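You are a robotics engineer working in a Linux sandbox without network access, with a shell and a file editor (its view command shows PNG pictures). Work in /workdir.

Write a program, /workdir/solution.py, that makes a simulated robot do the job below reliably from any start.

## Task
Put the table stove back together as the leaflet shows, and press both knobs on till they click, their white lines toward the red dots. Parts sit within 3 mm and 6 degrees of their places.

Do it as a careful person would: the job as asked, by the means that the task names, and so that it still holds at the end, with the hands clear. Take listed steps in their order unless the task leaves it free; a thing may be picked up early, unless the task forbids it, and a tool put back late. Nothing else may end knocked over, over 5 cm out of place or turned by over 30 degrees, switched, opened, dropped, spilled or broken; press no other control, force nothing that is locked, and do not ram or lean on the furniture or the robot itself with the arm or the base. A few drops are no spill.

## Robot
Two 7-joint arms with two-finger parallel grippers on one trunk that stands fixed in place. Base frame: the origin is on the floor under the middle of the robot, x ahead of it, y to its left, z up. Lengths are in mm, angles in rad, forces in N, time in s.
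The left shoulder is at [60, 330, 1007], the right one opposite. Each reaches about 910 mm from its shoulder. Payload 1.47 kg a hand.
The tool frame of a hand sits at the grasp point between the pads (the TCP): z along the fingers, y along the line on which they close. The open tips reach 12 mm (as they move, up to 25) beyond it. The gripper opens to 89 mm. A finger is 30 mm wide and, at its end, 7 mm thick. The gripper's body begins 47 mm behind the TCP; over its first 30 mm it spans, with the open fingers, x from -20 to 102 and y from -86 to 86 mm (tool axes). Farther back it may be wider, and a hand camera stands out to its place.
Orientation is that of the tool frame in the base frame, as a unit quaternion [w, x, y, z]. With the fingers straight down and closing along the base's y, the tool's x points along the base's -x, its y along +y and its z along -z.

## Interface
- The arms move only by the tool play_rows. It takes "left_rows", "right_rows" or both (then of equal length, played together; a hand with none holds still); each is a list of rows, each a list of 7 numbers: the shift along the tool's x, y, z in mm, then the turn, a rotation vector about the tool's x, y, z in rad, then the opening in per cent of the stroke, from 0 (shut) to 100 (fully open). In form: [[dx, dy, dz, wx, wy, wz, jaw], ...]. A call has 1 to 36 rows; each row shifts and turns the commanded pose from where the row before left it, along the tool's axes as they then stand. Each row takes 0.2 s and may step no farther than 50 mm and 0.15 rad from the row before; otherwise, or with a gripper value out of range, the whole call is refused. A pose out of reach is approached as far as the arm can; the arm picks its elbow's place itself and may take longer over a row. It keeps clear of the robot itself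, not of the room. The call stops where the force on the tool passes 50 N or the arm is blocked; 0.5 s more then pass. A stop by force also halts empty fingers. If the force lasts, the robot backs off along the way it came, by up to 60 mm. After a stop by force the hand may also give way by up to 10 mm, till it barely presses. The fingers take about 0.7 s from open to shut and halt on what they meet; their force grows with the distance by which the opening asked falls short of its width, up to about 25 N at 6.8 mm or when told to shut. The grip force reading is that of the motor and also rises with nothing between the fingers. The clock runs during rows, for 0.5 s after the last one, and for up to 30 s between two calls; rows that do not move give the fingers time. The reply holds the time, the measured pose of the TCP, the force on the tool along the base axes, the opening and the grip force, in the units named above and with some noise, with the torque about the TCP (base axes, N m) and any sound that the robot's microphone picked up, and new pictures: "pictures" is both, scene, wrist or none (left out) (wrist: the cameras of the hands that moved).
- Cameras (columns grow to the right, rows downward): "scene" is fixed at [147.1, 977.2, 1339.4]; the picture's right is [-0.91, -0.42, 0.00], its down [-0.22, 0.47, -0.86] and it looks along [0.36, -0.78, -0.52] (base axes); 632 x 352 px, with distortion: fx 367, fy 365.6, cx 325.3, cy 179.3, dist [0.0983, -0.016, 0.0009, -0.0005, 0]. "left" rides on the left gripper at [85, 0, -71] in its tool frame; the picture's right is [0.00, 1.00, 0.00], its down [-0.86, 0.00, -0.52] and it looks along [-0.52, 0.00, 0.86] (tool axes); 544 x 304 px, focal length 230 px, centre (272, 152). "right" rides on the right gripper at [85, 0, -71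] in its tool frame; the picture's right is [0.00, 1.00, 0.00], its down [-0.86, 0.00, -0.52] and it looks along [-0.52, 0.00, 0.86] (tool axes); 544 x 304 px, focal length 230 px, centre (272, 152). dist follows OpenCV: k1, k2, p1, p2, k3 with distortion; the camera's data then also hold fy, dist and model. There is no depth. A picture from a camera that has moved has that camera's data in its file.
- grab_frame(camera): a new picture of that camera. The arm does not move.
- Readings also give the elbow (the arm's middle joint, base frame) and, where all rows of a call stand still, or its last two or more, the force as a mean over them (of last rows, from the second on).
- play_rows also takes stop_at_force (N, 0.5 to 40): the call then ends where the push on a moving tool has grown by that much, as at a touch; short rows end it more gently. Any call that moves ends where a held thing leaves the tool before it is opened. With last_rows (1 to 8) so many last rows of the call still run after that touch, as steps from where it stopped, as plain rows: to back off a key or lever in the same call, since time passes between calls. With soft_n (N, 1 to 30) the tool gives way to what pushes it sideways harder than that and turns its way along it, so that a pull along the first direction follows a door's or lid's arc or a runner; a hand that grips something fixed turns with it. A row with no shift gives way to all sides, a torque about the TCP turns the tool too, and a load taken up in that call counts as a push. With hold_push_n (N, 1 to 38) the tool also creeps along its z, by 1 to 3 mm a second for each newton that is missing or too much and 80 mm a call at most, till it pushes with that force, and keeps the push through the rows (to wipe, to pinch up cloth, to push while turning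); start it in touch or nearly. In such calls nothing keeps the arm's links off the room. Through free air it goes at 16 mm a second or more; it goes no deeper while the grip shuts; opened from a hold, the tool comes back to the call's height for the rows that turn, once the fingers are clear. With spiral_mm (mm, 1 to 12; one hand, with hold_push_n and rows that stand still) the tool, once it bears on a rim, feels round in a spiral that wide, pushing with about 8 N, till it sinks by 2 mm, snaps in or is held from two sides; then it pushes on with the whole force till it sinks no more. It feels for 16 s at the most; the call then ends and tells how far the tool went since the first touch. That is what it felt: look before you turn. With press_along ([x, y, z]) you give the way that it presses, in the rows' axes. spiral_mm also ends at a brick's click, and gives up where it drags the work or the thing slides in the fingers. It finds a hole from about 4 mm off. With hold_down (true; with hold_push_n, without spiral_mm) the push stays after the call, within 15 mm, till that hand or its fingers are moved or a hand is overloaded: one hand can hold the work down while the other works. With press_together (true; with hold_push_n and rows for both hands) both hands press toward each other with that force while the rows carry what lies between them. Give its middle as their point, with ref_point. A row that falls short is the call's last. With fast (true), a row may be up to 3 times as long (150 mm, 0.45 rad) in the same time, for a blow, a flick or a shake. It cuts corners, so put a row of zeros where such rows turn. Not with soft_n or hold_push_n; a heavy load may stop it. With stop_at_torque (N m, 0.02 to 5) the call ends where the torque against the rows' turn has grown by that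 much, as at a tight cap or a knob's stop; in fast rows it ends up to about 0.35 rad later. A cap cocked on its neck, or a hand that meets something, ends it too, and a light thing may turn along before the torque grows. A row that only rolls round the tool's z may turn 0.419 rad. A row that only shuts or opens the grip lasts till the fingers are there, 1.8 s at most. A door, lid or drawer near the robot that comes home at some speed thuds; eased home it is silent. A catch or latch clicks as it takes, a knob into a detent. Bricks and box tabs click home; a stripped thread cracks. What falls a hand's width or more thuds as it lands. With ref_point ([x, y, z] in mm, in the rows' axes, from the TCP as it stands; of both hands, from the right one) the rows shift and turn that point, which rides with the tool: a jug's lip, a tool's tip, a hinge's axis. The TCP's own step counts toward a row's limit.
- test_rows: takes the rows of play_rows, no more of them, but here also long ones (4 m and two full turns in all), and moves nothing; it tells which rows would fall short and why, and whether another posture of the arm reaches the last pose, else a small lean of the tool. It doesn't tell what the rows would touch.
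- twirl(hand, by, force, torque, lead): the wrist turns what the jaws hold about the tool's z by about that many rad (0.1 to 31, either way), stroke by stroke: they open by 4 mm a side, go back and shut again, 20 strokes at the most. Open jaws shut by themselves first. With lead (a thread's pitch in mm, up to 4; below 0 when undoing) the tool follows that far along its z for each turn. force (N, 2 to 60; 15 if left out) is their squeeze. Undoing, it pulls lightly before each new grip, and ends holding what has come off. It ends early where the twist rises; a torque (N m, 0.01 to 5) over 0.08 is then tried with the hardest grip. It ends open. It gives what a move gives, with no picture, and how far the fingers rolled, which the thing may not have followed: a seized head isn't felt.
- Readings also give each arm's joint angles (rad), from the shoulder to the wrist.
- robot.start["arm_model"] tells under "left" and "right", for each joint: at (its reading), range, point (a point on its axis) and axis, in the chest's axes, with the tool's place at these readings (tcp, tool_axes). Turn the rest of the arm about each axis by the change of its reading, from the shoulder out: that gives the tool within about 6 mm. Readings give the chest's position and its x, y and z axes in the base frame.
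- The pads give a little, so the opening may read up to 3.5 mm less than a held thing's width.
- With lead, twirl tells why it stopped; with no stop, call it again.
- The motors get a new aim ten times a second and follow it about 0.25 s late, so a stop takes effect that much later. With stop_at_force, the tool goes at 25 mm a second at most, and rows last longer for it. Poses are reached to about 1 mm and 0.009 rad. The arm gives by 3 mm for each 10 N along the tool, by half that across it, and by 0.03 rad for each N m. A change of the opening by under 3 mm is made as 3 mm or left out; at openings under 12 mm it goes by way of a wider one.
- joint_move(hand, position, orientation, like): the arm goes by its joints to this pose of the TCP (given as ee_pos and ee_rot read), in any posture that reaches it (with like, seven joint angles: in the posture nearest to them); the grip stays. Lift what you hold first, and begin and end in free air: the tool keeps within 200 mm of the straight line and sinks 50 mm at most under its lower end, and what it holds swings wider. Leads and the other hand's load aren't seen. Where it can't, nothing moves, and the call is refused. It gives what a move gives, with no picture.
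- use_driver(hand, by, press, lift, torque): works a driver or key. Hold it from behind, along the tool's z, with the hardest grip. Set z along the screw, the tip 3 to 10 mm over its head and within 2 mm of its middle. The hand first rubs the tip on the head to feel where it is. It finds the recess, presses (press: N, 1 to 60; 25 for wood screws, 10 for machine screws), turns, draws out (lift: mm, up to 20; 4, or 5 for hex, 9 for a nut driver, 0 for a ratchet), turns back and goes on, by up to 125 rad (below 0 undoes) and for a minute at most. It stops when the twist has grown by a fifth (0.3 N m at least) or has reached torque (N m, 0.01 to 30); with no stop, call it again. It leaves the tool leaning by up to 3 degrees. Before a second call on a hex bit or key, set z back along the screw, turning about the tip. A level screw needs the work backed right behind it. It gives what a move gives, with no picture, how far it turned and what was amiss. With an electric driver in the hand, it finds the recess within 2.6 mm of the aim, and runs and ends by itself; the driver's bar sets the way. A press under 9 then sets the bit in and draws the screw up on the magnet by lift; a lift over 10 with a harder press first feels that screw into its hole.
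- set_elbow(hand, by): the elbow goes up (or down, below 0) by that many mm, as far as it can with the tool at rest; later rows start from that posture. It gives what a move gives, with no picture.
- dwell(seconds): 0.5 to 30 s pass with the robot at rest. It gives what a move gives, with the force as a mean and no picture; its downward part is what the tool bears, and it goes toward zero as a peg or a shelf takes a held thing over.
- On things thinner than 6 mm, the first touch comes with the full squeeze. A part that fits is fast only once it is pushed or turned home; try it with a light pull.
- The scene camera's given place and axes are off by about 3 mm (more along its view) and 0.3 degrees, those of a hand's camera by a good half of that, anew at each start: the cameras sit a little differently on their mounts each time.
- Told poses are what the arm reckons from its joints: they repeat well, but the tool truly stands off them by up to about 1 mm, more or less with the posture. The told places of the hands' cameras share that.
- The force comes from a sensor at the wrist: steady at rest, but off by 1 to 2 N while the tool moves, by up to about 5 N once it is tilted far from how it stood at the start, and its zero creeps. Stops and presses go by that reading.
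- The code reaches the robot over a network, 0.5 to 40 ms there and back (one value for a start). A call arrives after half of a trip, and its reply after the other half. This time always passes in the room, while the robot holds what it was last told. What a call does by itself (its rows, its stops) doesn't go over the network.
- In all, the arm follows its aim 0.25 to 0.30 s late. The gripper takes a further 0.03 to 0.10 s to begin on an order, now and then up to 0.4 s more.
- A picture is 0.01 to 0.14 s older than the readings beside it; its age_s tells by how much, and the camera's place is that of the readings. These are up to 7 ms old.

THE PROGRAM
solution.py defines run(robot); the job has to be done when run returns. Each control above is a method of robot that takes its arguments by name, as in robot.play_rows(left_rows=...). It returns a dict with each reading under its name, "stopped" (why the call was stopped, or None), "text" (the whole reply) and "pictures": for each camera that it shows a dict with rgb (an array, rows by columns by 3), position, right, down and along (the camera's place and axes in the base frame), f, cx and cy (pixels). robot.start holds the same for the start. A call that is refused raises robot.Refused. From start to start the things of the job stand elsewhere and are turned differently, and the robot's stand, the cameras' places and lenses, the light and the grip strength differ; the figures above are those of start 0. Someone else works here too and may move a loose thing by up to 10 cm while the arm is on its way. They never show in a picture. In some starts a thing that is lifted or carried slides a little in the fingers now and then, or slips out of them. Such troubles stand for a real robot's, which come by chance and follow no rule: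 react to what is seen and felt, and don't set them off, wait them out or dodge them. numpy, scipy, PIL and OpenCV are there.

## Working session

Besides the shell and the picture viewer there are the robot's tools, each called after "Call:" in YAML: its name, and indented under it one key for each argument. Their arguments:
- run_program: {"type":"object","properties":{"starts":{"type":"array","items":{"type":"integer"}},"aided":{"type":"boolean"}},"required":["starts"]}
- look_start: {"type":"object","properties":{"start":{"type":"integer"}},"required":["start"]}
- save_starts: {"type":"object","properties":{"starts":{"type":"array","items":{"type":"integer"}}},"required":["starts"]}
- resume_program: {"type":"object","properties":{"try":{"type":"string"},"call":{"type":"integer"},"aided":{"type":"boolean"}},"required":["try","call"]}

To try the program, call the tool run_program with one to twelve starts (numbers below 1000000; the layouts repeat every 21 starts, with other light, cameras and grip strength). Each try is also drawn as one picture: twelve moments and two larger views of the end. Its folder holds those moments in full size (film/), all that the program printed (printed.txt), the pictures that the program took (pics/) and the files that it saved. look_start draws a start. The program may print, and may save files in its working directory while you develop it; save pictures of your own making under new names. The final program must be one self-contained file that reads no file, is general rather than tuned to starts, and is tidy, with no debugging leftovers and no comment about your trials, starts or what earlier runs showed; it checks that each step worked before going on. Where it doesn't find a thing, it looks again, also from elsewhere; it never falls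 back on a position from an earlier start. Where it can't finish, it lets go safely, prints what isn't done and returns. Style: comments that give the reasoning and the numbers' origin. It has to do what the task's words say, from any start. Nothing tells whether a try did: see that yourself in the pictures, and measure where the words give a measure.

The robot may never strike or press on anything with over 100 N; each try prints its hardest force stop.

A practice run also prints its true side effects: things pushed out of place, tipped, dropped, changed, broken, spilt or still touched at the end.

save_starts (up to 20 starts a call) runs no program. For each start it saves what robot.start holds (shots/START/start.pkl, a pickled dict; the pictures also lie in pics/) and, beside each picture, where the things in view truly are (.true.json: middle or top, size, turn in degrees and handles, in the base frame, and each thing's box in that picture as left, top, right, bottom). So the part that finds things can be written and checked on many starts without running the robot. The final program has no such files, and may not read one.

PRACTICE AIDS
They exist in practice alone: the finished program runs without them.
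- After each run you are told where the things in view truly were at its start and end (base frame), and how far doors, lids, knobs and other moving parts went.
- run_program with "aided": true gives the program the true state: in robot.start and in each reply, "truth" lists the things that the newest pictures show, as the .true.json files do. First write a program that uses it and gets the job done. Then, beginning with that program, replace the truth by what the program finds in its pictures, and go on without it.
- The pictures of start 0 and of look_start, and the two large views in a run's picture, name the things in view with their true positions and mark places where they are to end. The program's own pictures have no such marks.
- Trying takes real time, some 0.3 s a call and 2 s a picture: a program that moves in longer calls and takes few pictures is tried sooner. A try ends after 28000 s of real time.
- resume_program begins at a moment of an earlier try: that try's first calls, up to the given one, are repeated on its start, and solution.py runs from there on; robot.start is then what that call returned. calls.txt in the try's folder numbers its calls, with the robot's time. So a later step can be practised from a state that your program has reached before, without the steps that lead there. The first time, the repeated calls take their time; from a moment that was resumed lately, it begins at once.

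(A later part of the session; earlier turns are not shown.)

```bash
            self.loose = [t for t in self.loose if t not in overlapped]
            twins = self.known(thing.kind)
            if len(twins) >= self.wanted(thing.kind):     # then one of them has been moved
                stale = [t for t in twins if t not in fresh]
                if not stale:
                    continue
                self.loose.remove(min(stale, key=lambda t: apart(t.p, thing.p)))
            self.loose.append(thing)

    def viewpoints(self):
        """Points of the table round the stove; a second round looks from other places, since
        glare, fingers or the stove may hide a part from the first."""
        rounds = (((-130, 130), (-90, 420), (150, 400)), ((-170, 40), (-170, 330), (20, 330), (20, 600), (260, 450)))
        return [self.on_stove(np.array([x, y * side, -STOVE_HEIGHT]))
                for views in rounds for side in (1, -1) for x, y in views]

    def search(self, enough):
        for point in self.viewpoints():
            if not enough():
                self.scan(point)

    def choose(self, step):
        """A part that has fallen comes first; else, of two equal parts, the one on the side
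        where it is to go."""
        self.search(lambda: len(self.known(step.kind)) >= self.wanted(step.kind))
        if not self.known(step.kind):
            raise Trouble(f'no {step.kind.name} was found')
        return max(self.known(step.kind), key=lambda t: (not self.on_table(t), t.p[1] * step.side))

    # ---- finding a part that has fallen

    def look_past(self, kind, point, height, hand=None):
        """Look down, and leave out the known things that could be taken for a part of this kind."""
        picture = self.look_down(point, height, hand)
        for p, radius, top in self.drums():
            if radius < kind.radius + 14:
                picture.hide(p + joined(circle(radius + 3, 0), circle(radius + 3, top))[:, 0], below=p[2] + top + 2)
        return picture

    def inspect(self, kind, where):
        """A part that lies near a point in any way, and its match. Pictures from three sides
        give its height and its lean."""
        centre, hand = np.r_[where[:2], self.stove[2]], self.hands[int(where[1] < 0)]
        pictures = [self.look_past(kind, centre + [x, y, 0], 140 + 2 * kind.radius, hand)
                    for x, y in ((-80, 0), (-10, 70), (-10, -70))]
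        found = [(thing, score if any(picture.has_colours(thing, False) for picture in pictures) else score / 2)
                 for side in (kind, kind.under) if side for thing, score in hunt(pictures, side, centre, self.could_rest)]
        # The edges of a top fit an underside just as well, but an underside has more of them.
        thing, score = max(found, key=lambda f: f[1] * (1.2 if f[0].kind.flipped else 1))
        # A lean that lifts the rim by less than 2.5 mm is within the error of the fit.
        if kind.radius * apart(thing.axes[:, 2], Z) < 2.5:
            z = self.table if abs(thing.p[2] - self.table) < SEATED else thing.p[2]
            thing = Thing(thing.kind, np.r_[thing.middle[:2], z], thing.yaw)
        return thing, score

    def locate(self, kind, where):
        """A part that was last known to be at a point, or None. One that comes to lean on
        something stays near by; one that falls on the open table may roll a long way."""
        thing, score = self.inspect(kind, where)
        if apart(thing.middle, where) > 50 and score > FAINT:    # at the edge of the hunt, or beyond
            thing, score = self.inspect(kind, thing.middle)
        checked = [where]
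        for point in sorted(self.viewpoints(), key=lambda p: apart(p, where))[:8]:
            if score >= SURE:
                break
            picture = self.look_past(kind, point, 330)
            places = [t.p for t, _ in picture.spot(kind, self.table)]
            places += list(picture.spot_strays(kind.radius, self.table + 8)) if kind.small else []
            for p in sorted(places, key=lambda p: apart(p, where)):
                beside_stove = self.over_stove(p) > 10 and p[0] < self.on_stove(BURNER)[0] + 100
                if score < SURE and beside_stove and apart(p, point) < 250 and min(apart(p, np.array(checked))) > 40:
                    checked.append(p)
                    thing, score = max((thing, score), self.inspect(kind, p), key=lambda f: f[1])
        return thing if score > FAINT else None

    def recover(self, kind, where):
        thing = self.locate(kind, where)
        if thing:
            self.loose.append(thing)

    # ---- planning a grip

    def end_cost(self, hand, grip, thing, turn, tilt, drums):
        """How awkward it is to hold a thing so: infinite where it cannot be done."""
        pose = gripping(grip, thing, turn, tilt)
        bearing = hand.bearing(pose.p)
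        twist = abs(pose.yaw - bearing)
        # The last joint turns a little farther than 160 degrees. Beyond these tilts the camera
        # or the gripper's body would be lower than the finger tips.
        if twist > 160 or not -46 < pose.tilt < 64 or abs(pose.roll) > 32:
            return np.inf
        high = max(p[2] + height for p, _, height in drums) + 85
        slack = min(hand.slack(pose), hand.slack(pose.at_least(high)))
        # The tips are meant to come close to what lies beneath, and heights are well known.
        hull = hand_hull(min(grip.width + PLAY, FULL_OPENING))
        gap = self.clearance(pose.p + hull @ pose.axes.T, drums, np.where(hull[:, 2] > hull[:, 2].max() - 1, 10, 1))
        if slack < 8 or gap < 2:
            return np.inf
        # The wrist bends far only where the fingers point away from the shoulder.
        outward, sideways, _ = pose.axes[:, 2] @ rot_z(bearing)
        bend = max(0, np.hypot(min(outward, 0), sideways) - 0.4)
        hidden = self.hidden(thing, pose) + self.hidden(thing, pose.up(HOVER))
        return (abs(pose.tilt) / 2 + abs(pose.roll) + twist / 15 + 100 * bend
                + max(0, 25 - slack) + 4 * max(0, 10 - gap) + 15 * hidden)

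    def plan(self, thing, goal, tried=()):
        """The least awkward way to take a thing to its goal with one grip, or None. The tilt
        against the part is the same at both ends; with an upright part it serves to gain reach.
        Yaws that have been tried in vain are avoided, so that the next look is from another side."""
        kind, drums, best = thing.kind, self.drums(but=thing), Plan(np.inf, *[None] * 5)
        tilts = range(-90, 91, 5) if kind.small and not thing.upright else range(-15, 46, 5)
        for tilt, hand, grip in itertools.product(sorted(tilts, key=abs), self.hands, kind.grips):
            if thing.upright and abs(tilt) + grip.cost > best.cost:
                continue
            picks, puts = ({turn: self.end_cost(hand, grip, end, turn, tilt, drums)
                            for turn in range(-540, 541, grip.every)
                            if abs(end.yaw + turn - hand.bearing(end.p)) < 175} for end in (thing, goal))
            for turn in picks:
                picks[turn] += 20 * sum(apart(p, thing.p) < 10 and abs(wrap(thing.yaw + turn - yaw)) < 40
                                        for p, yaw in tried)
            for a, b in itertools.product(picks, puts):
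                if (a - b) % kind.period == 0 and grip.cost + picks[a] + puts[b] < best.cost:
                    best = Plan(grip.cost + picks[a] + puts[b], hand, grip, tilt, a, b)
        return best if best.hand else None

    def plan_relay(self, thing, site, tried):
        """A plan to set a part down on a site of the table, and its goal there; or None. The
        hand tilts through 108 degrees at the most, so a part that lies upside down is let go
        still leaning by up to 72 degrees, from where it topples onto its foot."""
        kind, options = thing.kind, []
        bearing = self.hands[int(site[1] < 0)].bearing(site)
        for lean in (0, 30, 45, 60, 72) if kind.small and not thing.upright else (0,):
            goal = Thing(kind, 0 * Z, bearing, tuple((lean - 180 * kind.flipped) * rot_z(bearing)[:2, 1]))
            # The pads stand out under a leaning part, so it may have to drop the last 10 mm.
            goal = replace(goal, p=site + (10 if lean else 0) * Z - goal.drum[0])
            plan = self.plan(thing, goal, tried)
            if plan:
                options.append((plan.cost + lean, plan, goal))
        return min(options, key=lambda option: option[0])[1:] if options else None

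    # ---- handling a part

    def recognise(self, hand, thing, reach, lenience=1):
        picture = self.look(hand)
        seen, sure = picture.settle(thing, reach, 8)
        return seen if sure >= lenience and (thing.kind is not KNOB or picture.has_line(seen)) else None

    def grasp(self, thing, plan):
        """From above a part, go down, take it and lift it clear. Returns whether that worked."""
        hand, grip = plan.hand, plan.grip
        pose = gripping(grip, thing, plan.pick_turn, plan.tilt)
        blocked = hand.move(pose.back(HOVER - 10), pose, step=5, stop_at_force=4)
        if not self.on_table(thing):
            ready = hand.is_at(pose)    # its height is less sure, so the tips may touch down early
        elif blocked or self.hidden(thing, pose) > 0.2:
            ready = not blocked
        else:
            still = self.recognise(hand, thing, 6, lenience=0.7)
            ready = still and apart(still.p, thing.p) < 2.5
        if ready:
            hand.set_opening(0)
            if hand.holds(grip):
                foot = (thing.p - hand.p) @ hand.axes * [1, 0, 1]   # the fingers centre it
                self.load = Load(plan, thing, foot, thing.axes[:, 2] @ hand.axes)
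                hand.move(self.skimming(pose), step=10)
                return True
            hand.set_opening(grip.width + PLAY)
        hand.move(pose.back(HOVER), step=15)
        return False

    def pick(self, thing, plan):
        """Take a part that stands on the table, after a close look. Returns whether that
        worked; if not, what is known of the table is brought up to date."""
        hand, grip = plan.hand, plan.grip
        hand.opening = min(grip.width + PLAY, FULL_OPENING)
        view = gripping(grip, thing, plan.pick_turn, plan.tilt).up(HOVER)
        if self.hidden(thing, view) > 0.2:
            view = view.moved((thing.p - view.p - view.axes @ CAMERA) * [0.8, 0.8, 0]).at_least(self.free_height())
        self.travel(hand, view)
        self.loose.remove(thing)
        seen = self.recognise(hand, thing, 9)
        if seen and apart(seen.p, thing.p) > 5:
            self.loose.append(seen)
            return False
        if seen:
            above = gripping(grip, seen, plan.pick_turn, plan.tilt).up(HOVER)
            if apart(hand.p, above.p) > 8:
                self.travel(hand, above)
            if self.grasp(seen, plan):
                return True
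        self.scan(thing.p, 280)
        return False

    def peek(self, step):
        """Carry the part to where the camera sees both it and its seat. Returns the goal as it
        is seen from there, and takes note if the part has slid down in the fingers."""
        load, kind, goal = self.load, step.kind, self.goal(step)
        plan, hand = load.plan, load.plan.hand
        pose = gripping(plan.grip, goal, plan.put_turn, plan.tilt)
        if kind is not SUPPORT:     # which can be seen through
            # Put the seat in the middle of the strip of picture that the load leaves free.
            angle, distance = np.radians(6 if kind is DISH else 16), 190 if kind is DISH else 140
            sight = CAMERA + distance * np.array([-np.sin(angle), 0, np.cos(angle)])
            pose = replace(pose, p=goal.p + (kind.entry - kind.level) * Z - pose.axes @ sight)
        for higher in (0, 20):
            self.carry(pose.at_least(self.skimming(pose).p[2]).up(higher))
            picture = self.look(hand)
            shift, score = fit([picture], step.seat, np.r_[goal.p[:2], self.stove[2]], rot_z(self.stove_yaw),
                               [(slide(X), 6, 1), (slide(Y), 6, 1)])
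            if score > 0.55:
                (sunk,), score = fit([picture], kind.outline, hand.p + hand.axes @ load.foot,
                                     rot_z(hand.pose.yaw - plan.put_turn), [(slide(-Z), 12, 0.5)], 0.3)
                if sunk > 1 and score > 0.5 * kind.least:
                    load.foot = load.foot - sunk * hand.axes[2]
                return replace(goal, p=goal.p + [*shift, 0])
        raise Setback('its seat was not seen')

    def lower(self, goal, turn, margin):
        """Lower the load till it bears; that may be a margin above or below its goal. Returns
        how far above the goal it then is."""
        plan = self.load.plan
        pose = gripping(plan.grip, goal, turn, plan.tilt)
        pose = replace(pose, p=goal.p - pose.axes @ self.load.foot)
        lowest = self.table + 1 - (hand_hull(plan.grip.width) @ pose.axes[2]).min()
        self.carry(pose.up(margin + 8))
        plan.hand.move(pose.up(margin + 6), pose.up(-margin - 4).at_least(lowest), step=2, stop_at_force=5)
        self.check_hold()
        return plan.hand.p[2] - pose.p[2]

    def let_go(self):
        """Returns where the load then is, or where it slipped out."""
        load, hand, self.load = self.load, self.load.plan.hand, None
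        where = hand.p + hand.axes @ (load.foot + load.origin.kind.height / 2 * load.axis)
        hand.set_opening(load.plan.grip.width + PLAY)
        hand.move(hand.pose.back(HOVER), step=15)
        return where

    def put_back(self):
        with suppress(Setback):
            self.lower(self.load.origin, self.load.plan.pick_turn, 0)
        return self.let_go()

    def place(self, step):
        """Bring the load to its seat and let go. Returns its goal."""
        plan, hand = self.load.plan, self.load.plan.hand
        for _ in range(2):
            goal = self.peek(step)
            height = self.lower(goal, plan.put_turn, step.kind.entry - step.kind.level)
            if height > SEATED:
                before = hand.p[2]
                hand.play([[0] * 6] * 2, hold_push_n=8, spiral_mm=4, press_along=(-hand.axes[2]).tolist())
                height += hand.p[2] - before
                self.check_hold()
            if height <= SEATED:
                self.let_go()
                return goal
        raise Setback('it did not go into its seat')

    def choose_relay(self, step, thing, tried):
        """Find a free site on the way to the part's seat. One that may topple or roll needs the
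        wide space that a dish or a support has left. Failing all else, a part that lies upside
        down is first moved as it is, to where there is room to turn it."""
        seat, reach = self.goal(step), thing.kind.radius if thing.upright else max(thing.kind.radius, DISH.radius)
        sites = sorted((t.p for t in self.sites if t.kind.radius >= reach and apart(t.p, thing.p) > 30 * thing.upright),
                       key=lambda p: apart(p, thing.p) + apart(p, seat.p) / 2)

        def free(p):
            drums = self.drums(but=thing)
            return self.over_stove(p) > reach and all(apart(p, q) > radius + thing.kind.radius + 8 for q, radius, _ in drums)

        for as_it_is in (False, True)[:1 + thing.kind.flipped]:
            for site in filter(free, sites):
                goal = Thing(thing.kind, site, 0)
                plan, goal = (self.plan(thing, goal), goal) if as_it_is else self.plan_relay(thing, site, tried) or (None, None)
                if plan and self.plan(Thing(step.kind, site, goal.yaw), seat):
                    self.scan(site, 280)
                    if free(site):
                        return plan, goal
        raise Trouble(f'no grip takes the {step.name} from where it lies')

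    def relay(self, step, thing, tried):
        """Set a part upright on the table, in a place from which it can be taken to its seat."""
        plan, goal = self.choose_relay(step, thing, tried)
        tried.append((thing.p, thing.yaw + plan.pick_turn))
        plan.hand.opening = min(plan.grip.width + PLAY, FULL_OPENING)
        reached = self.travel(plan.hand, gripping(plan.grip, thing, plan.pick_turn, plan.tilt).back(HOVER))
        self.loose = [t for t in self.loose if t is not thing]
        where = thing.middle
        if reached and self.grasp(thing, plan):
            self.lower(goal, plan.put_turn, 16)
            where = self.let_go()
        self.recover(step.kind, where)

    def press(self, knob):
        """Press a knob home with the shut finger tips; its catch takes at about 20 N. The hand
        stands upright for this, since a leaning one also pushes sideways and cocks the knob.
        Returns whether it clicked."""
        pose = Pose(knob.p + (KNOB.height + tip(0)) * Z, knob.yaw, 0)
        hand = max(self.hands, key=lambda hand: min(hand.slack(pose), 20) - apart(hand.p, pose.p) / 100)
        hand.set_opening(0)
        hand.sounds = ''
        for force in (28, 38):
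            if self.travel(hand, pose.up(8)):
                hand.move(pose.up(-25), step=1.5, stop_at_force=force)
                hand.move(pose.up(HOVER), step=10)
            if 'snap' in hand.sounds or 'click' in hand.sounds:
                return True
        return False

    def confirm(self, step, hand, goal):
        """Whether a part that has been let go is seen in its place; a knob is then pressed home."""
        def in_place(thing):
            turned = 0 if step.kind.round else wrap(thing.yaw - goal.yaw, step.kind.period)
            return thing.upright and apart(thing.p, goal.p) < 2.2 and abs(thing.p - goal.p)[2] < SEATED and abs(turned) < 4

        seen = self.recognise(hand, goal, 9)
        if not (seen and in_place(seen)):
            seen = self.locate(step.kind, goal.p)
        if seen and in_place(seen) and (step.kind is not KNOB or self.press(seen)):
            return True
        if seen:
            self.loose.append(seen)
        return False

    def do(self, step):
        tried = []
        for _ in range(12):
            thing = self.choose(step)
            plan = self.on_table(thing) and self.plan(thing, self.goal(step), tried)
            try:
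                if not plan:
                    self.relay(step, thing, tried)
                elif not self.pick(thing, plan):
                    tried.append((thing.p, thing.yaw + plan.pick_turn))
                elif self.confirm(step, plan.hand, self.place(step)):
                    self.done.append(step)
                    return
            except Setback as setback:
                print(f'The {step.name}: {setback}.')
                hand = self.load.plan.hand
                held = hand.holds(self.load.plan.grip)
                self.recover(step.kind, self.put_back())
                if held:    # then the stove may not be where it was
                    self.find_stove(hand)
        raise Trouble(f'the {step.name} could not be put in place')

    def assemble(self):
        for hand in self.hands:
            self.park(hand)
        for hand in self.hands:
            self.find_stove(hand)
        self.search(lambda: len(self.loose) == len(STEPS))
        self.sites = list(self.loose)
        for step in STEPS:
            self.do(step)

    def stand_clear(self):
        if self.load:
            self.put_back()
        for hand in self.hands:
            self.park(hand)


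def run(robot):
    job = Job(robot)
    try:
        job.assemble()
        print('The stove is together, and both knobs have clicked.')
    except (Trouble, robot.Refused) as trouble:
        print(f'Stopped: {trouble}. Not done:', ', '.join(s.name for s in STEPS if s not in job.done))
    job.stand_clear()
EOF
python dev/edit2.py && python - <<'E'
s=open('/workdir/dev/main.py').read()
a='''    def hide(self, points, depth=0):
        """Leave out what lies behind the convex body with these corners, from a depth on."""'''
assert a in s
s=s.replace(a,'''    def hide(self, points, below=np.inf):
        """Leave out what lies in line with the convex body with these corners, below a height."""''')
s=s.replace("self.depth[behind].clip(max=depth)","self.depth[behind].clip(max=max(0, self.origin[2] - below))")
open('/workdir/dev/main.py','w').write(s)
E
cat > dev/u9.py <<'E'
import sys,time
from u1 import *
from u3 import C
KINDS={k.name:k for k in (s.kind for s in STEPS)}
class H: pass
def setup(c):
    j=Job.__new__(Job);j.stove,j.stove_yaw=c['stove'];j.done=[];j.load=None;j.hands=[None,None]
    j.loose=[Thing(KINDS[n.replace('junk ','')],p,y) for n,p,y in c['known']]
    shots=iter(c['shots'])
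    def look_down(*a):
        h=H();h.look=lambda:pic(next(shots));return j.look(h)
    j.look_down=look_down
    return j
if __name__=='__main__':
  idx=[int(i) for i in sys.argv[1].split(',')] if sys.argv[1]!='all' else list(range(int(sys.argv[2]),len(C),2))
  for i in idx:
    c=C[i];T=c['truth'];t0=time.time()
    if not T: continue
    j=setup(c);t,sc=j.inspect(KINDS[c['kind']],c['where'])
    L=np.hypot(*t.lean);L=180-L if t.kind.flipped else L;e=np.linalg.norm(t.middle-T['centre']+(2.5*Z if t.kind is DISH else 0))
    dy=wrap(t.yaw-T['yaw']-(90 if t.kind is KNOB else 45),t.kind.period) if not t.kind.round else 0
    print(i,c['kind'].replace('burner ',''),'tilt',T['tilt'],'d',apart(np.array(T['centre']),c['where']).round(),f"| {sc:.2f} e{e:.1f} L{L:.0f} yaw{dy:.0f} {time.time()-t0:.0f}s",'BAD' if e>3 or abs(L-T['tilt'])>5 or sc<SURE or (T['tilt']==0 and L) or (T['tilt']==0 and T['centre'][2]<772 and not j.on_table(t)) else '',flush=True)
E
cd dev; export OMP_NUM_THREADS=1 OPENBLAS_NUM_THREADS=1; python u9.py 19,16,1
```

```text
19 knob tilt 123 d 45.0 | 0.40 e1.2 L123 yaw0 11s BAD
16 pan support tilt 0 d 30.0 | 0.76 e1.9 L0 yaw-1 6s 
1 drip dish tilt 0 d 19.0 | 0.84 e1.4 L0 yaw0 7s 
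```

```bash
cd /workdir; ls; ls dev; wc -l dev/main.py dev/harness.py; cat dev/build.sh
```

```text
__pycache__
dev
pics
runs
shots
solution.py
start0
view
a1.py
ba.py
build.sh
dropset.py
dropstats.py
ds.py
e1.py
e2.py
e3.py
e4.py
e5.py
e6.py
e7.py
edit1.py
edit2.py
f1.py
f2.py
f3.py
harness.py
job.txt
main.py
main_v1.py
main_v2.py
main_v3.py
rad.py
sheet.py
sum.py
t1.py
t2.py
t3.py
t4.py
t5.py
t6.py
t7.py
t8.py
tab.py
u1.py
u2.py
u3.py
u4.py
u5.py
u6.py
u7.py
u8.py
u9.py
vis.py
xlib.py
 1317 dev/main.py
   91 dev/harness.py
 1408 total
#!/bin/sh
cd /workdir; if [ "$1" = clean ]; then cp dev/main.py solution.py; else cat dev/main.py dev/harness.py > solution.py; fi; python -m py_compile solution.py
```

```bash
cd /workdir; sed -n 1,520p dev/main.py
```

```text
"""Put the two-burner table stove back together, as its leaflet shows.

The order is drip dishes, burner cups, burner rings, burner caps, pan supports (arms on the
diagonals) and knobs (white lines toward the red dots, pressed till they click).

Everything is found with the hand cameras, by laying a wire model of its edges over the picture.
Each part is looked at before it is gripped, again in the hand beside its seat, is felt into
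place, and is looked at once more after it has been let go.

Lengths are in mm, angles in degrees, forces in N. A part's place is the middle of its foot.
"""
import itertools
from contextlib import suppress
from dataclasses import dataclass, field, replace
from functools import cached_property

import cv2
import numpy as np
from scipy.ndimage import maximum_filter
from scipy.optimize import least_squares
from scipy.spatial.transform import Rotation

X, Y, Z = np.eye(3)


class Trouble(Exception):
    """The job cannot go on."""


class Setback(Exception):
    """This attempt with a part has failed; another may succeed."""


# ---------------------------------------------------------------------------------- geometry

def rot_z(yaw):
    return Rotation.from_rotvec(np.multiply.outer(yaw, Z), degrees=True).as_matrix()


def leaning(lean):
    """The turn that belongs to a lean, which is a level rotation vector."""
    return Rotation.from_rotvec(np.asarray(lean) @ [X, Y], degrees=True).as_matrix()


def wrap(angle, period=360):
    return (angle + period / 2) % period - period / 2


def apart(a, b):
    """Level distance."""
    return np.linalg.norm((a - b)[..., :2], axis=-1)


@dataclass(frozen=True)
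class Pose:
    """A pose of the tool. With all angles 0 the fingers point down, with the camera on the side
    away from the robot. Tilt swings the finger tips toward the camera's side; roll raises one
    finger over the other."""
    p: np.ndarray
    yaw: float
    tilt: float
    roll: float = 0

    @classmethod
    def of(cls, p, axes, near):
        """Of all yaws that are whole turns apart, this takes the one near the given."""
        yaw, roll, dip = Rotation.from_matrix(axes * [1, -1, -1]).as_euler('ZXY', degrees=True)
        return cls(p, near + wrap(yaw - near), -dip, roll)

    @property
    def angles(self):
        return np.array([self.yaw, self.tilt, self.roll])

    @property
    def axes(self):
        return Rotation.from_euler('ZXY', [self.yaw, self.roll, -self.tilt], degrees=True).as_matrix() * [1, -1, -1]

    def moved(self, step):
        return replace(self, p=self.p + step)

    def up(self, step):
        return self.moved(step * Z)

    def back(self, step):
        """As nearly upward as goes with a thing between the open pads."""
        across = self.axes[:, 1]
        way = Z - across[2] * across
        return self.moved(step * way / np.linalg.norm(way))

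    def at_least(self, z):
        return self.up(max(0, z - self.p[2]))

    def toward(self, end, step, turn):
        """The poses on the straight way to another, at most so many mm and degrees apart."""
        shift, swing = end.p - self.p, end.angles - self.angles
        count = int(max(np.linalg.norm(shift) / step, np.linalg.norm(swing) / turn)) + 1
        return [Pose(self.p + k / count * shift, *(self.angles + k / count * swing)) for k in range(1, count + 1)]


# ------------------------------------------------------------------------------- wire models
# An outline has one row for each sample on an edge: its point, its tangent, and the normal of
# a face that must be turned to the camera for the edge to show (zero: it always shows).

def circle(radius, z, facing=0, up=0, centre=(0, 0)):
    """The normal has so much of the outward and of the upward direction: facing 1 keeps the arc
    on the camera's side, -1 the arc beyond."""
    angle = np.linspace(0, 2 * np.pi, int(16 + 1.2 * radius), endpoint=False)
    out = np.c_[np.cos(angle), np.sin(angle), 0 * angle]
    return np.stack([radius * out + [*centre, z], np.cross(Z, out), facing * out + up * Z], axis=1)


def line(a, b, facing=(0, 0, 0), gap=2):
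    a, b = np.array(a, float), np.array(b, float)
    length = np.linalg.norm(b - a)
    return np.array([[p, (b - a) / length, facing] for p in np.linspace(a, b, int(2 + length / gap))])


def joined(*outlines):
    return np.vstack(outlines)


def mirrored(outline):
    return joined(outline, outline * [1, -1, 1])


def shifted(outline, step):
    return outline + [step, 0 * Z, 0 * Z]


def thinned(outline, count):
    return outline[np.linspace(0, len(outline) - 1, count).astype(int)]


def rectangle(x0, x1, half, z):
    return joined(mirrored(line((x0 + 1, half, z), (x1 - 1, half, z))),
                  *(line((x, 1 - half, z), (x, half - 1, z)) for x in (x0, x1)))


# ------------------------------------------------------------------- the stove and its parts
# All sizes were measured on close pictures of the things. The stove's frame has its origin on
# the top, midway between the red dots, and its x axis from the spindles toward the dots.

STOVE_HEIGHT = 72
STOVE_MIDDLE, STOVE_HALF = np.array([57, 0]), np.array([126, 235])
BURNER = np.array([75, 128, 0])     # the large one; the small one is its mirror image
SPINDLE = np.array([-27, 36, 0])
PEG_HEIGHT = 14                     # of the burner seats and the spindles alike

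LARGE_SEAT, SMALL_SEAT = (joined(circle(bore, 13.7), circle(23.7, 12.7)) for bore in (17.7, 13.7))
WASHER_AND_DOT = joined(circle(7.8, 0, 1), circle(7.8, 1.5, -1), circle(3.25, 0, centre=(27, 0)))
PANEL = mirrored(shifted(WASHER_AND_DOT, SPINDLE))
STOVE = joined(PANEL, shifted(LARGE_SEAT, BURNER), shifted(SMALL_SEAT, BURNER * [1, -1, 1]),
               mirrored(shifted(joined(circle(68.5, 6, 1), circle(66.3, 6.3, -1)), BURNER)))


@dataclass(frozen=True)
class Grip:
    width: float
    low: float          # height of the finger tips over the part's foot
    every: int = 15     # step between the yaws from which the part can be taken so
    out: float = 0      # distance from the part's axis, away from the camera's side
    cost: float = 0


NO_EDGES = np.zeros((0, 3, 3))


@dataclass(frozen=True, eq=False)
class Kind:
    name: str
    radius: float
    height: float
    circles: np.ndarray     # the edges that look alike at any yaw
    colour: str
    face: tuple             # radius and height of a circle on which that colour shows
    least: float            # the least match of the edges that counts as seeing it
    grips: tuple
    level: float            # height of its foot over the stove's top when it is in place
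    entry: float            # the same where it would stand on the rim of its seat
    marks: np.ndarray = field(default_factory=NO_EDGES.copy)    # the edges that show its yaw
    sides: np.ndarray = field(default_factory=NO_EDGES.copy)    # those that show when it tips about x
    period: int = 15        # the turn after which it fits again (round parts: any step)
    yaw: float = 0          # its yaw on the stove
    under: 'Kind' = None    # the same part lying upside down, as the small ones can
    flipped: bool = False

    @property
    def outline(self):
        return joined(self.circles, self.marks)

    @property
    def round(self):
        return not len(self.marks)

    @property
    def small(self):
        return self.flipped or self.under is not None

    def with_underside(self, circles, face_z, low, sides=NO_EDGES):
        return replace(self, under=replace(
            self, circles=circles, marks=NO_EDGES, sides=sides, face=(self.radius - 4, face_z),
            grips=(Grip(2 * self.radius, low),), period=15, flipped=True))


def spigot_end(body, spigot, length):
    """Its rim shows once the camera looks past the body."""
    return circle(spigot, 0, 1, up=(spigot - body) / length)


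def cup(size, radius, spigot):
    top = joined(circle(radius - 0.2, 23.8), circle(radius - 7.5, 24, up=1), circle(7.8, 17, up=1))
    under = joined(circle(radius - 0.2, 12), circle(radius, 0.3, 1), circle(spigot, 24), circle(7.8, 24, up=1))
    return Kind(f'{size} burner cup', radius, 24, top, 'steel', (radius - 4, 24), 0.7,
                (Grip(2 * radius, 13.5),), level=2, entry=14,
                sides=joined(circle(radius, 12, 1), spigot_end(radius, spigot, 12))).with_underside(under, 12, 3)


def ring(size, radius, spigot):
    top = joined(circle(radius - 1, 15.5), circle(10.2, 15.7, up=1))
    under = joined(circle(radius - 0.6, 9.5), circle(radius - 0.6, 0.5, 1), circle(spigot, 16), circle(9.4, 16, up=1))
    return Kind(f'{size} burner ring', radius, 16, top, 'brass', (radius - 8, 16), 0.7,
                (Grip(2 * radius, 7.5),), level=20, entry=26,
                sides=joined(circle(radius - 0.6, 6.5, 1), spigot_end(radius, spigot, 6))).with_underside(under, 10, 2)


def cap(size, radius, spigot=7.6):
    top = joined(circle(radius, 14, -1), circle(radius - 1, 14.5, 1), circle(radius, 7, 1))
    under = joined(circle(radius, 9.3), circle(radius - 0.7, 1.5, 1), circle(spigot, 16))
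    return Kind(f'{size} burner cap', radius, 16, top, 'black', (0.7 * radius, 15), 0.62,
                (Grip(2 * radius, 8),), level=29, entry=36,
                sides=spigot_end(radius, spigot, 7)).with_underside(under, 9, 1.5)


# Cups, rings and caps stand on a narrow spigot. The tips stop 1 to 1.5 mm above the underside
# of the wide body, so that they stay off the part beneath when the spigot goes home.
LARGE_CUP, SMALL_CUP = cup('large', 28, 15.4), cup('small', 22, 11.4)
LARGE_RING, SMALL_RING = ring('large', 29, 17.8), ring('small', 23, 12.6)
LARGE_CAP, SMALL_CAP = cap('large', 22), cap('small', 16)

# A dish is wider than the gripper opens, so it is taken by the collar round its hole, which
# stands 5 mm higher than its rim.
DISH_RIM = joined(circle(63.8, 8), circle(54.8, 1))
DISH = Kind('drip dish', 64, 8, joined(DISH_RIM, circle(25.3, 12.5)),
            'steel', (42, 1), 0.65, (Grip(55, 3),), level=0, entry=14)

# A pan support is taken by one of its four arms; the nearer to the middle, the less it sags.
ARM = mirrored(joined(line((27, 2.4, 58), (75, 2.4, 58), -Y, 4), line((27, 2.4, 48), (66, 2.4, 48), Y, 4)))
SUPPORT = Kind('pan support', 78, 58,
               joined(circle(77.8, 7.5, -1), circle(77.8, 0, 1), circle(72, 7.5, 1), circle(72, 0, -1)),
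               'black', (75, 7), 0.5, (Grip(5, 38, 90, out=46), Grip(5, 38, 90, out=60, cost=5)),
               level=0, entry=6, marks=joined(*(ARM @ rot_z(a).T for a in (0, 90, 180, 270))),
               period=90, yaw=45)

# A knob is best taken by its bar, which squares it to the fingers. Where there is no room for
# that, its flat disc can be taken from any side. Its x axis runs along the white line.
KNOB = Kind('knob', 18, 24, joined(circle(18, 6.5, -1), circle(18, 0.3, 1)), 'black', (13, 7), 0.48,
            (Grip(13, 8.5, 180), Grip(36, 1.8, cost=25)), level=3, entry=14,
            marks=joined(rectangle(-16, 16, 5.8, 23), rectangle(3, 16, 1.75, 24)), period=360)
# On its side it rests on the edges of the disc and of the bar, so the bar is level.
BAR = [(-16, 5.8, 14), (-16, 5.8, 0), (16, 5.8, 0), (16, 5.8, 14)]
KNOB = KNOB.with_underside(joined(circle(18, 23.7), circle(18, 17.5, 1), circle(3.5, 24)), 24, 15,
                           joined(*(line(a, b, Y - 0.7 * Z) for a, b in itertools.pairwise(BAR))))


@dataclass(frozen=True, eq=False)
class Step:
    kind: Kind
    side: int           # 1 left (the large burner), -1 right
    seat: np.ndarray    # edges that are concentric with the place, in the stove's heights

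    @property
    def name(self):
        return f"{self.kind.name} on the {'left' if self.side > 0 else 'right'}"

    @property
    def place(self):
        return (SPINDLE if self.kind is KNOB else BURNER) * [1, self.side, 1] + self.kind.level * Z


def seated(kind):
    return shifted(kind.outline, kind.level * Z)


STEPS = (Step(DISH, 1, LARGE_SEAT), Step(DISH, -1, SMALL_SEAT),
         Step(LARGE_CUP, 1, LARGE_SEAT), Step(SMALL_CUP, -1, SMALL_SEAT),
         Step(LARGE_RING, 1, seated(LARGE_CUP)), Step(SMALL_RING, -1, seated(SMALL_CUP)),
         Step(LARGE_CAP, 1, seated(LARGE_RING)), Step(SMALL_CAP, -1, seated(SMALL_RING)),
         Step(SUPPORT, 1, DISH_RIM), Step(SUPPORT, -1, DISH_RIM),
         Step(KNOB, 1, WASHER_AND_DOT), Step(KNOB, -1, WASHER_AND_DOT))


def drum(kind, foot, axis):
    """The foot, radius and height of the upright drum round a part with this axis (or of many)."""
    cos, sin = abs(axis[..., 2]), apart(axis, Z)
    half = kind.height / 2 * cos + kind.radius * sin
    radius = np.maximum(kind.radius, kind.radius * cos + kind.height / 2 * sin)
    return foot + kind.height / 2 * axis - half[..., None] * Z, radius, 2 * half


@dataclass(frozen=True, eq=False)
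class Thing:
    kind: Kind
    p: np.ndarray
    yaw: float
    lean: tuple = (0, 0)

    @classmethod
    def of(cls, kind, p, axes):
        lean = Rotation.align_vectors(axes[:, 2], Z)[0].as_rotvec(degrees=True)[:2]
        x, y, _ = leaning(lean).T @ axes[:, 0]
        return cls(kind, p, np.degrees(np.arctan2(y, x)), tuple(lean))

    @cached_property
    def axes(self):
        return leaning(self.lean) @ rot_z(self.yaw)

    @cached_property
    def drum(self):
        return drum(self.kind, self.p, self.axes[:, 2])

    @property
    def middle(self):
        return self.p + self.kind.height / 2 * self.axes[:, 2]

    @property
    def upright(self):
        return not any(self.lean) and not self.kind.flipped


# ---------------------------------------------------------------------------------- the hand

FULL_OPENING = 89
CAMERA = np.array([85., 0, -71])    # its nominal place in the tool frame
CAMERA_TILT = 31                    # with this tilt of the tool it looks straight down
REST_JOINTS = np.radians([-20, -40, 0, 138, 0, 72, -20])    # at Hand.rest, with the elbow on top


def tip(opening):
    """How far the finger tips reach beyond the TCP: they swing on links 53.8 mm long."""
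    return np.sqrt(53.8 ** 2 - ((opening - 19) / 2) ** 2) - 28.3


def finger_outline(opening):
    """The edges of both pads that stand out against the background, in the tool frame."""
    y, z = opening / 2 + 1, tip(opening) - 0.5
    return mirrored(joined(line((14, y + 7.3, z - 2), (14, y + 7.3, z - 12), gap=1.5),
                           line((14, y + 3, z), (14, y + 5.5, z), gap=0.4),
                           line((9, y, z), (-9, y, z)),
                           line((-14, y, z - 4), (-14, y, z - 26), gap=3)))


def finger_hull(opening):
    """Points round one finger, up to its first joint, in the tool frame."""
    return np.array([(x, opening / 2 + y, tip(opening) - back)
                     for back, outer in ((0, 8.5), (9, 14), (45, 20))
                     for y in (0, outer) for x in (-15, 0, 15)])


def link_hull(opening):
    """Points round the links that carry one finger, in the tool frame."""
    return np.array([(x, opening / 2 + y, tip(opening) - back)
                     for back, y in ((38, 0), (38, 26), (70, 5), (70, 45)) for x in (-14, 14)])


def hand_hull(opening):
    """Points on everything of the hand that may touch something, in the tool frame."""
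    joint, knuckle = [opening / 2 + 20, tip(opening) - 45], [54 + 0.39 * opening, -36 - 0.3 * opening]
    link = [(x, y, z) for y, z in np.linspace(joint, knuckle, 4) for x in (-10, 10)]
    palm = [(x, y, -46) for x in (-22, 22) for y in (0, 25, 50)]
    body = [(-60, y, z) for y in (0, 35) for z in (-82, -150, -200, -250)] + [(60, 35, -250), (0, 60, -250)]
    camera = [(73, 13, -72), (93, 13, -63), (111, 13, -85)]
    return mirrored(np.vstack([finger_hull(opening), link, palm, body, camera]))


def slide(direction):
    return np.r_[direction, 0, 0, 0]


def spin(axis):
    return np.r_[0, 0, 0, np.radians(axis)]


class Picture:
    """A picture of a hand camera, and the means to lay outlines over it."""

    def __init__(self, shot, origin):
        self.rgb = shot['rgb'].astype(np.float32)
        self.origin = origin
        self.axes = np.array([shot['right'], shot['down'], shot['along']]).T
        self.focal = shot['f']
        self.centre = np.array([shot['cx'], shot['cy']]) - 0.5     # pixels count from their middles
        soft = cv2.GaussianBlur(self.rgb, (0, 0), 0.6)
        gx, gy = (cv2.Scharr(soft, -1, *order, scale=1 / 32) for order in ((1, 0), (0, 1)))
        xx, yy, xy = (gx * gx).mean(2), (gy * gy).mean(2), (gx * gy).mean(2)
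        self.tensor = np.dstack([xx, yy, xy])
        # The direction of the edges, as a doubled angle, at equal weight for every edge that
        # rises over the grain: glare, shadow and colour cast then make little difference.
        grain = 1 + 0.02 * soft.mean(2)
        self.edges = {0: np.dstack([xx - yy, 2 * xy]) / (xx + yy + grain ** 2)[..., None]}     # by blur
        # How far below the camera each pixel sees; the border sees nothing.
        self.depth = np.pad(np.full(np.array(xx.shape) - 6, 2000, np.float32), 3)

    def project(self, points):
        local = (points - self.origin) @ self.axes
        return self.focal * local[..., :2] / np.maximum(local[..., 2:], 1) + self.centre

    def cast(self, pixels, z):
        """Where the rays through the pixels meet the level z."""
        flat = (pixels - self.centre) / self.focal
        ray = np.concatenate([flat, np.ones_like(flat[..., :1])], -1) @ self.axes.T
        return self.origin + ray * (z - self.origin[2]) / np.minimum(ray[..., 2:], -1e-3)

    @staticmethod
    def sample(image, pixels):
        rows = pixels.reshape(-1, pixels.shape[-2], 2).astype(np.float32)
        return cv2.remap(image, rows, None, cv2.INTER_LINEAR).reshape(pixels.shape[:-1] + image.shape[2:])

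    def hide(self, points, below=np.inf):
        """Leave out what lies in line with the convex body with these corners, below a height."""
        hull = cv2.convexHull(np.round(self.project(points)).astype(np.int32))
        behind = cv2.dilate(cv2.fillConvexPoly(np.zeros(self.depth.shape, np.uint8), hull, 1), None) > 0
        self.depth[behind] = self.depth[behind].clip(max=max(0, self.origin[2] - below))

    def shows(self, points, pixels):
        return self.sample(self.depth, pixels) > (self.origin[2] - points[..., 2]).clip(0)

    def colour(self, thing, points):
        """The colour at points that are given in a thing's frame."""
        points = thing.p + points @ thing.axes.T
        pixels = self.project(points)
        shown = self.sample(self.rgb, pixels)[self.shows(points, pixels)]
        return np.median(shown, axis=0) + 1 if len(shown) else np.ones(3)

    def trace(self, outline, p, axes):
        """Pixels and normals of an outline at one pose or many; which samples face the camera;
        which of those are in view."""
        points, tangents, faces = (outline[:, k] @ np.swapaxes(axes, -1, -2) for k in range(3))
        points = points + p[..., None, :]
        pixels = self.project(points)
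        normals = (self.project(points + tangents) - pixels)[..., ::-1] * [1, -1]
        normals /= np.linalg.norm(normals, axis=-1, keepdims=True) + 1e-9
        facing = ((self.origin - points) * faces).sum(-1) >= 0
        return pixels, normals, facing, facing & self.shows(points, pixels)

    def tally(self, outline, p, axes, blur):
        """How many samples lie on edges that run their way; how many of these would do so on
        plain stripes; how many samples are in view; and how many face the camera."""
        if blur not in self.edges:
            self.edges[blur] = cv2.GaussianBlur(self.edges[0], (0, 0), blur)
        pixels, normals, facing, seen = self.trace(outline, p, axes)
        edges = self.sample(self.edges[blur], pixels) @ [1, 1j] * seen
        wanted = (normals @ [1, -1j]) ** 2 * seen
        striped = (edges.sum(-1) * wanted.sum(-1)).real / seen.sum(-1).clip(1)
        return (edges * wanted).sum(-1).real, striped, seen.sum(-1), facing.sum(-1)

    def snap(self, outline, p, axes, span):
        """Find the strongest edge within so many pixels across each sample. Returns a function
        that tells how far the outline misses these edges at any pose; least squares on that is
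        a robust (Cauchy) fit, with a scale of half a pixel."""
        pixels, normals, _, seen = self.trace(outline, p, axes)
        across = np.linspace(-span, span, 21)
        tensor = self.sample(self.tensor, pixels[:, None] + across[:, None] * normals[:, None])
        strength = (tensor * np.c_[normals ** 2, 2 * normals.prod(1)][:, None]).sum(-1).clip(1e-6)
        peak = strength.max(1)
        crest = (strength / peak[:, None] - 0.6).clip(0)
        found = pixels + normals * ((crest * across).sum(1) / crest.sum(1))[:, None]
        weights = seen * np.sqrt(peak / (peak + 25))

        def misses(q, turned):
            miss = ((self.project(q + outline[:, 0] @ turned.T) - found) * normals).sum(1)
            return weights * np.sign(miss) * np.sqrt(np.log1p(4 * miss ** 2))
        return misses

    def settle(self, thing, reach, swing, share=0.5):
        """The thing as it stands in this picture, within a reach and a swing of the guess, and
        how sure that is: 1 or more counts as seen."""
        kind = thing.kind
        freedoms = [(slide(X), reach, reach / 6), (slide(Y), reach, reach / 6)]
        if not kind.round:
            freedoms = [(slide(X), reach, 1.5), (slide(Y), reach, 1.5), (spin(Z), swing, 7 if kind is KNOB else 2)]
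        amounts, score = fit([self], kind.outline, thing.p, thing.axes, freedoms, share)
        return Thing(kind, thing.p + [*amounts[:2], 0], thing.yaw + amounts[2:].sum()), score / kind.least

    def has_colours(self, thing, on_table=True):
        """Whether a thing shows its own colour and, on the table, has brown wood round it."""
        kind = thing.kind
        own, around = (self.colour(thing, circle(*where)[:, 0]) for where in (kind.face, (kind.radius + 14, 0)))
        (red, green, blue), brightness = own / own.sum(), own.sum() / around.sum()
        suits = {'brass': green - blue > 0.15,
                 'steel': red - blue < 0.09 and brightness > (1.1 if on_table else 0.5),
                 'black': (red - blue < 0.11 or brightness < 0.7) and brightness < 1.2}[kind.colour]
        if not on_table:
            return suits
        return suits and around[0] - around[2] > 0.055 * around.sum() and (kind is not KNOB or self.has_line(thing))

    def has_line(self, knob):
        """Whether the bar is white on the knob's front half and dark on the other."""
        front, back = (self.colour(knob, line((6 * s, 0, 24), (13 * s, 0, 24))[:, 0]) for s in (1, -1))
        return front.sum() > 1.2 * back.sum()

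    def places(self, z, gap):
        rows, columns = self.depth.shape
        return self.cast(np.dstack(np.meshgrid(np.arange(0., columns, gap), np.arange(0., rows, gap))), z)

    def spot(self, kind, z):
        """All things of a kind that stand on the level z, each with how sure it is."""
        places = self.places(z, 2)
        scores = np.array([match([self], thinned(kind.circles, 48), row, np.eye(3), 0.9, 0.8) for row in places])
        peaks = (scores == maximum_filter(scores, 9)) & (scores > 0.25)
        found = [self.settle(Thing(kind, p, 0), 3, kind.period / 2, share=0.9)
                 for p in places[peaks][np.argsort(-scores[peaks])[:8]]]
        return [(thing, sure) for thing, sure in found if sure >= 1 and self.has_colours(thing)]

    def spot_strays(self, radius, z):
        """The places where anything of about this radius stands out from the wood round it."""
        places = self.places(z, 3)
        points = places[..., None, :] + np.vstack([0 * Z, thinned(circle(1.3 * radius + 10, 0), 24)[:, 0]])
        pixels = self.project(points)
        shown = self.shows(points, pixels)
        shade = self.sample(np.log(cv2.GaussianBlur(self.rgb, (0, 0), 2) + 10), pixels)
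```

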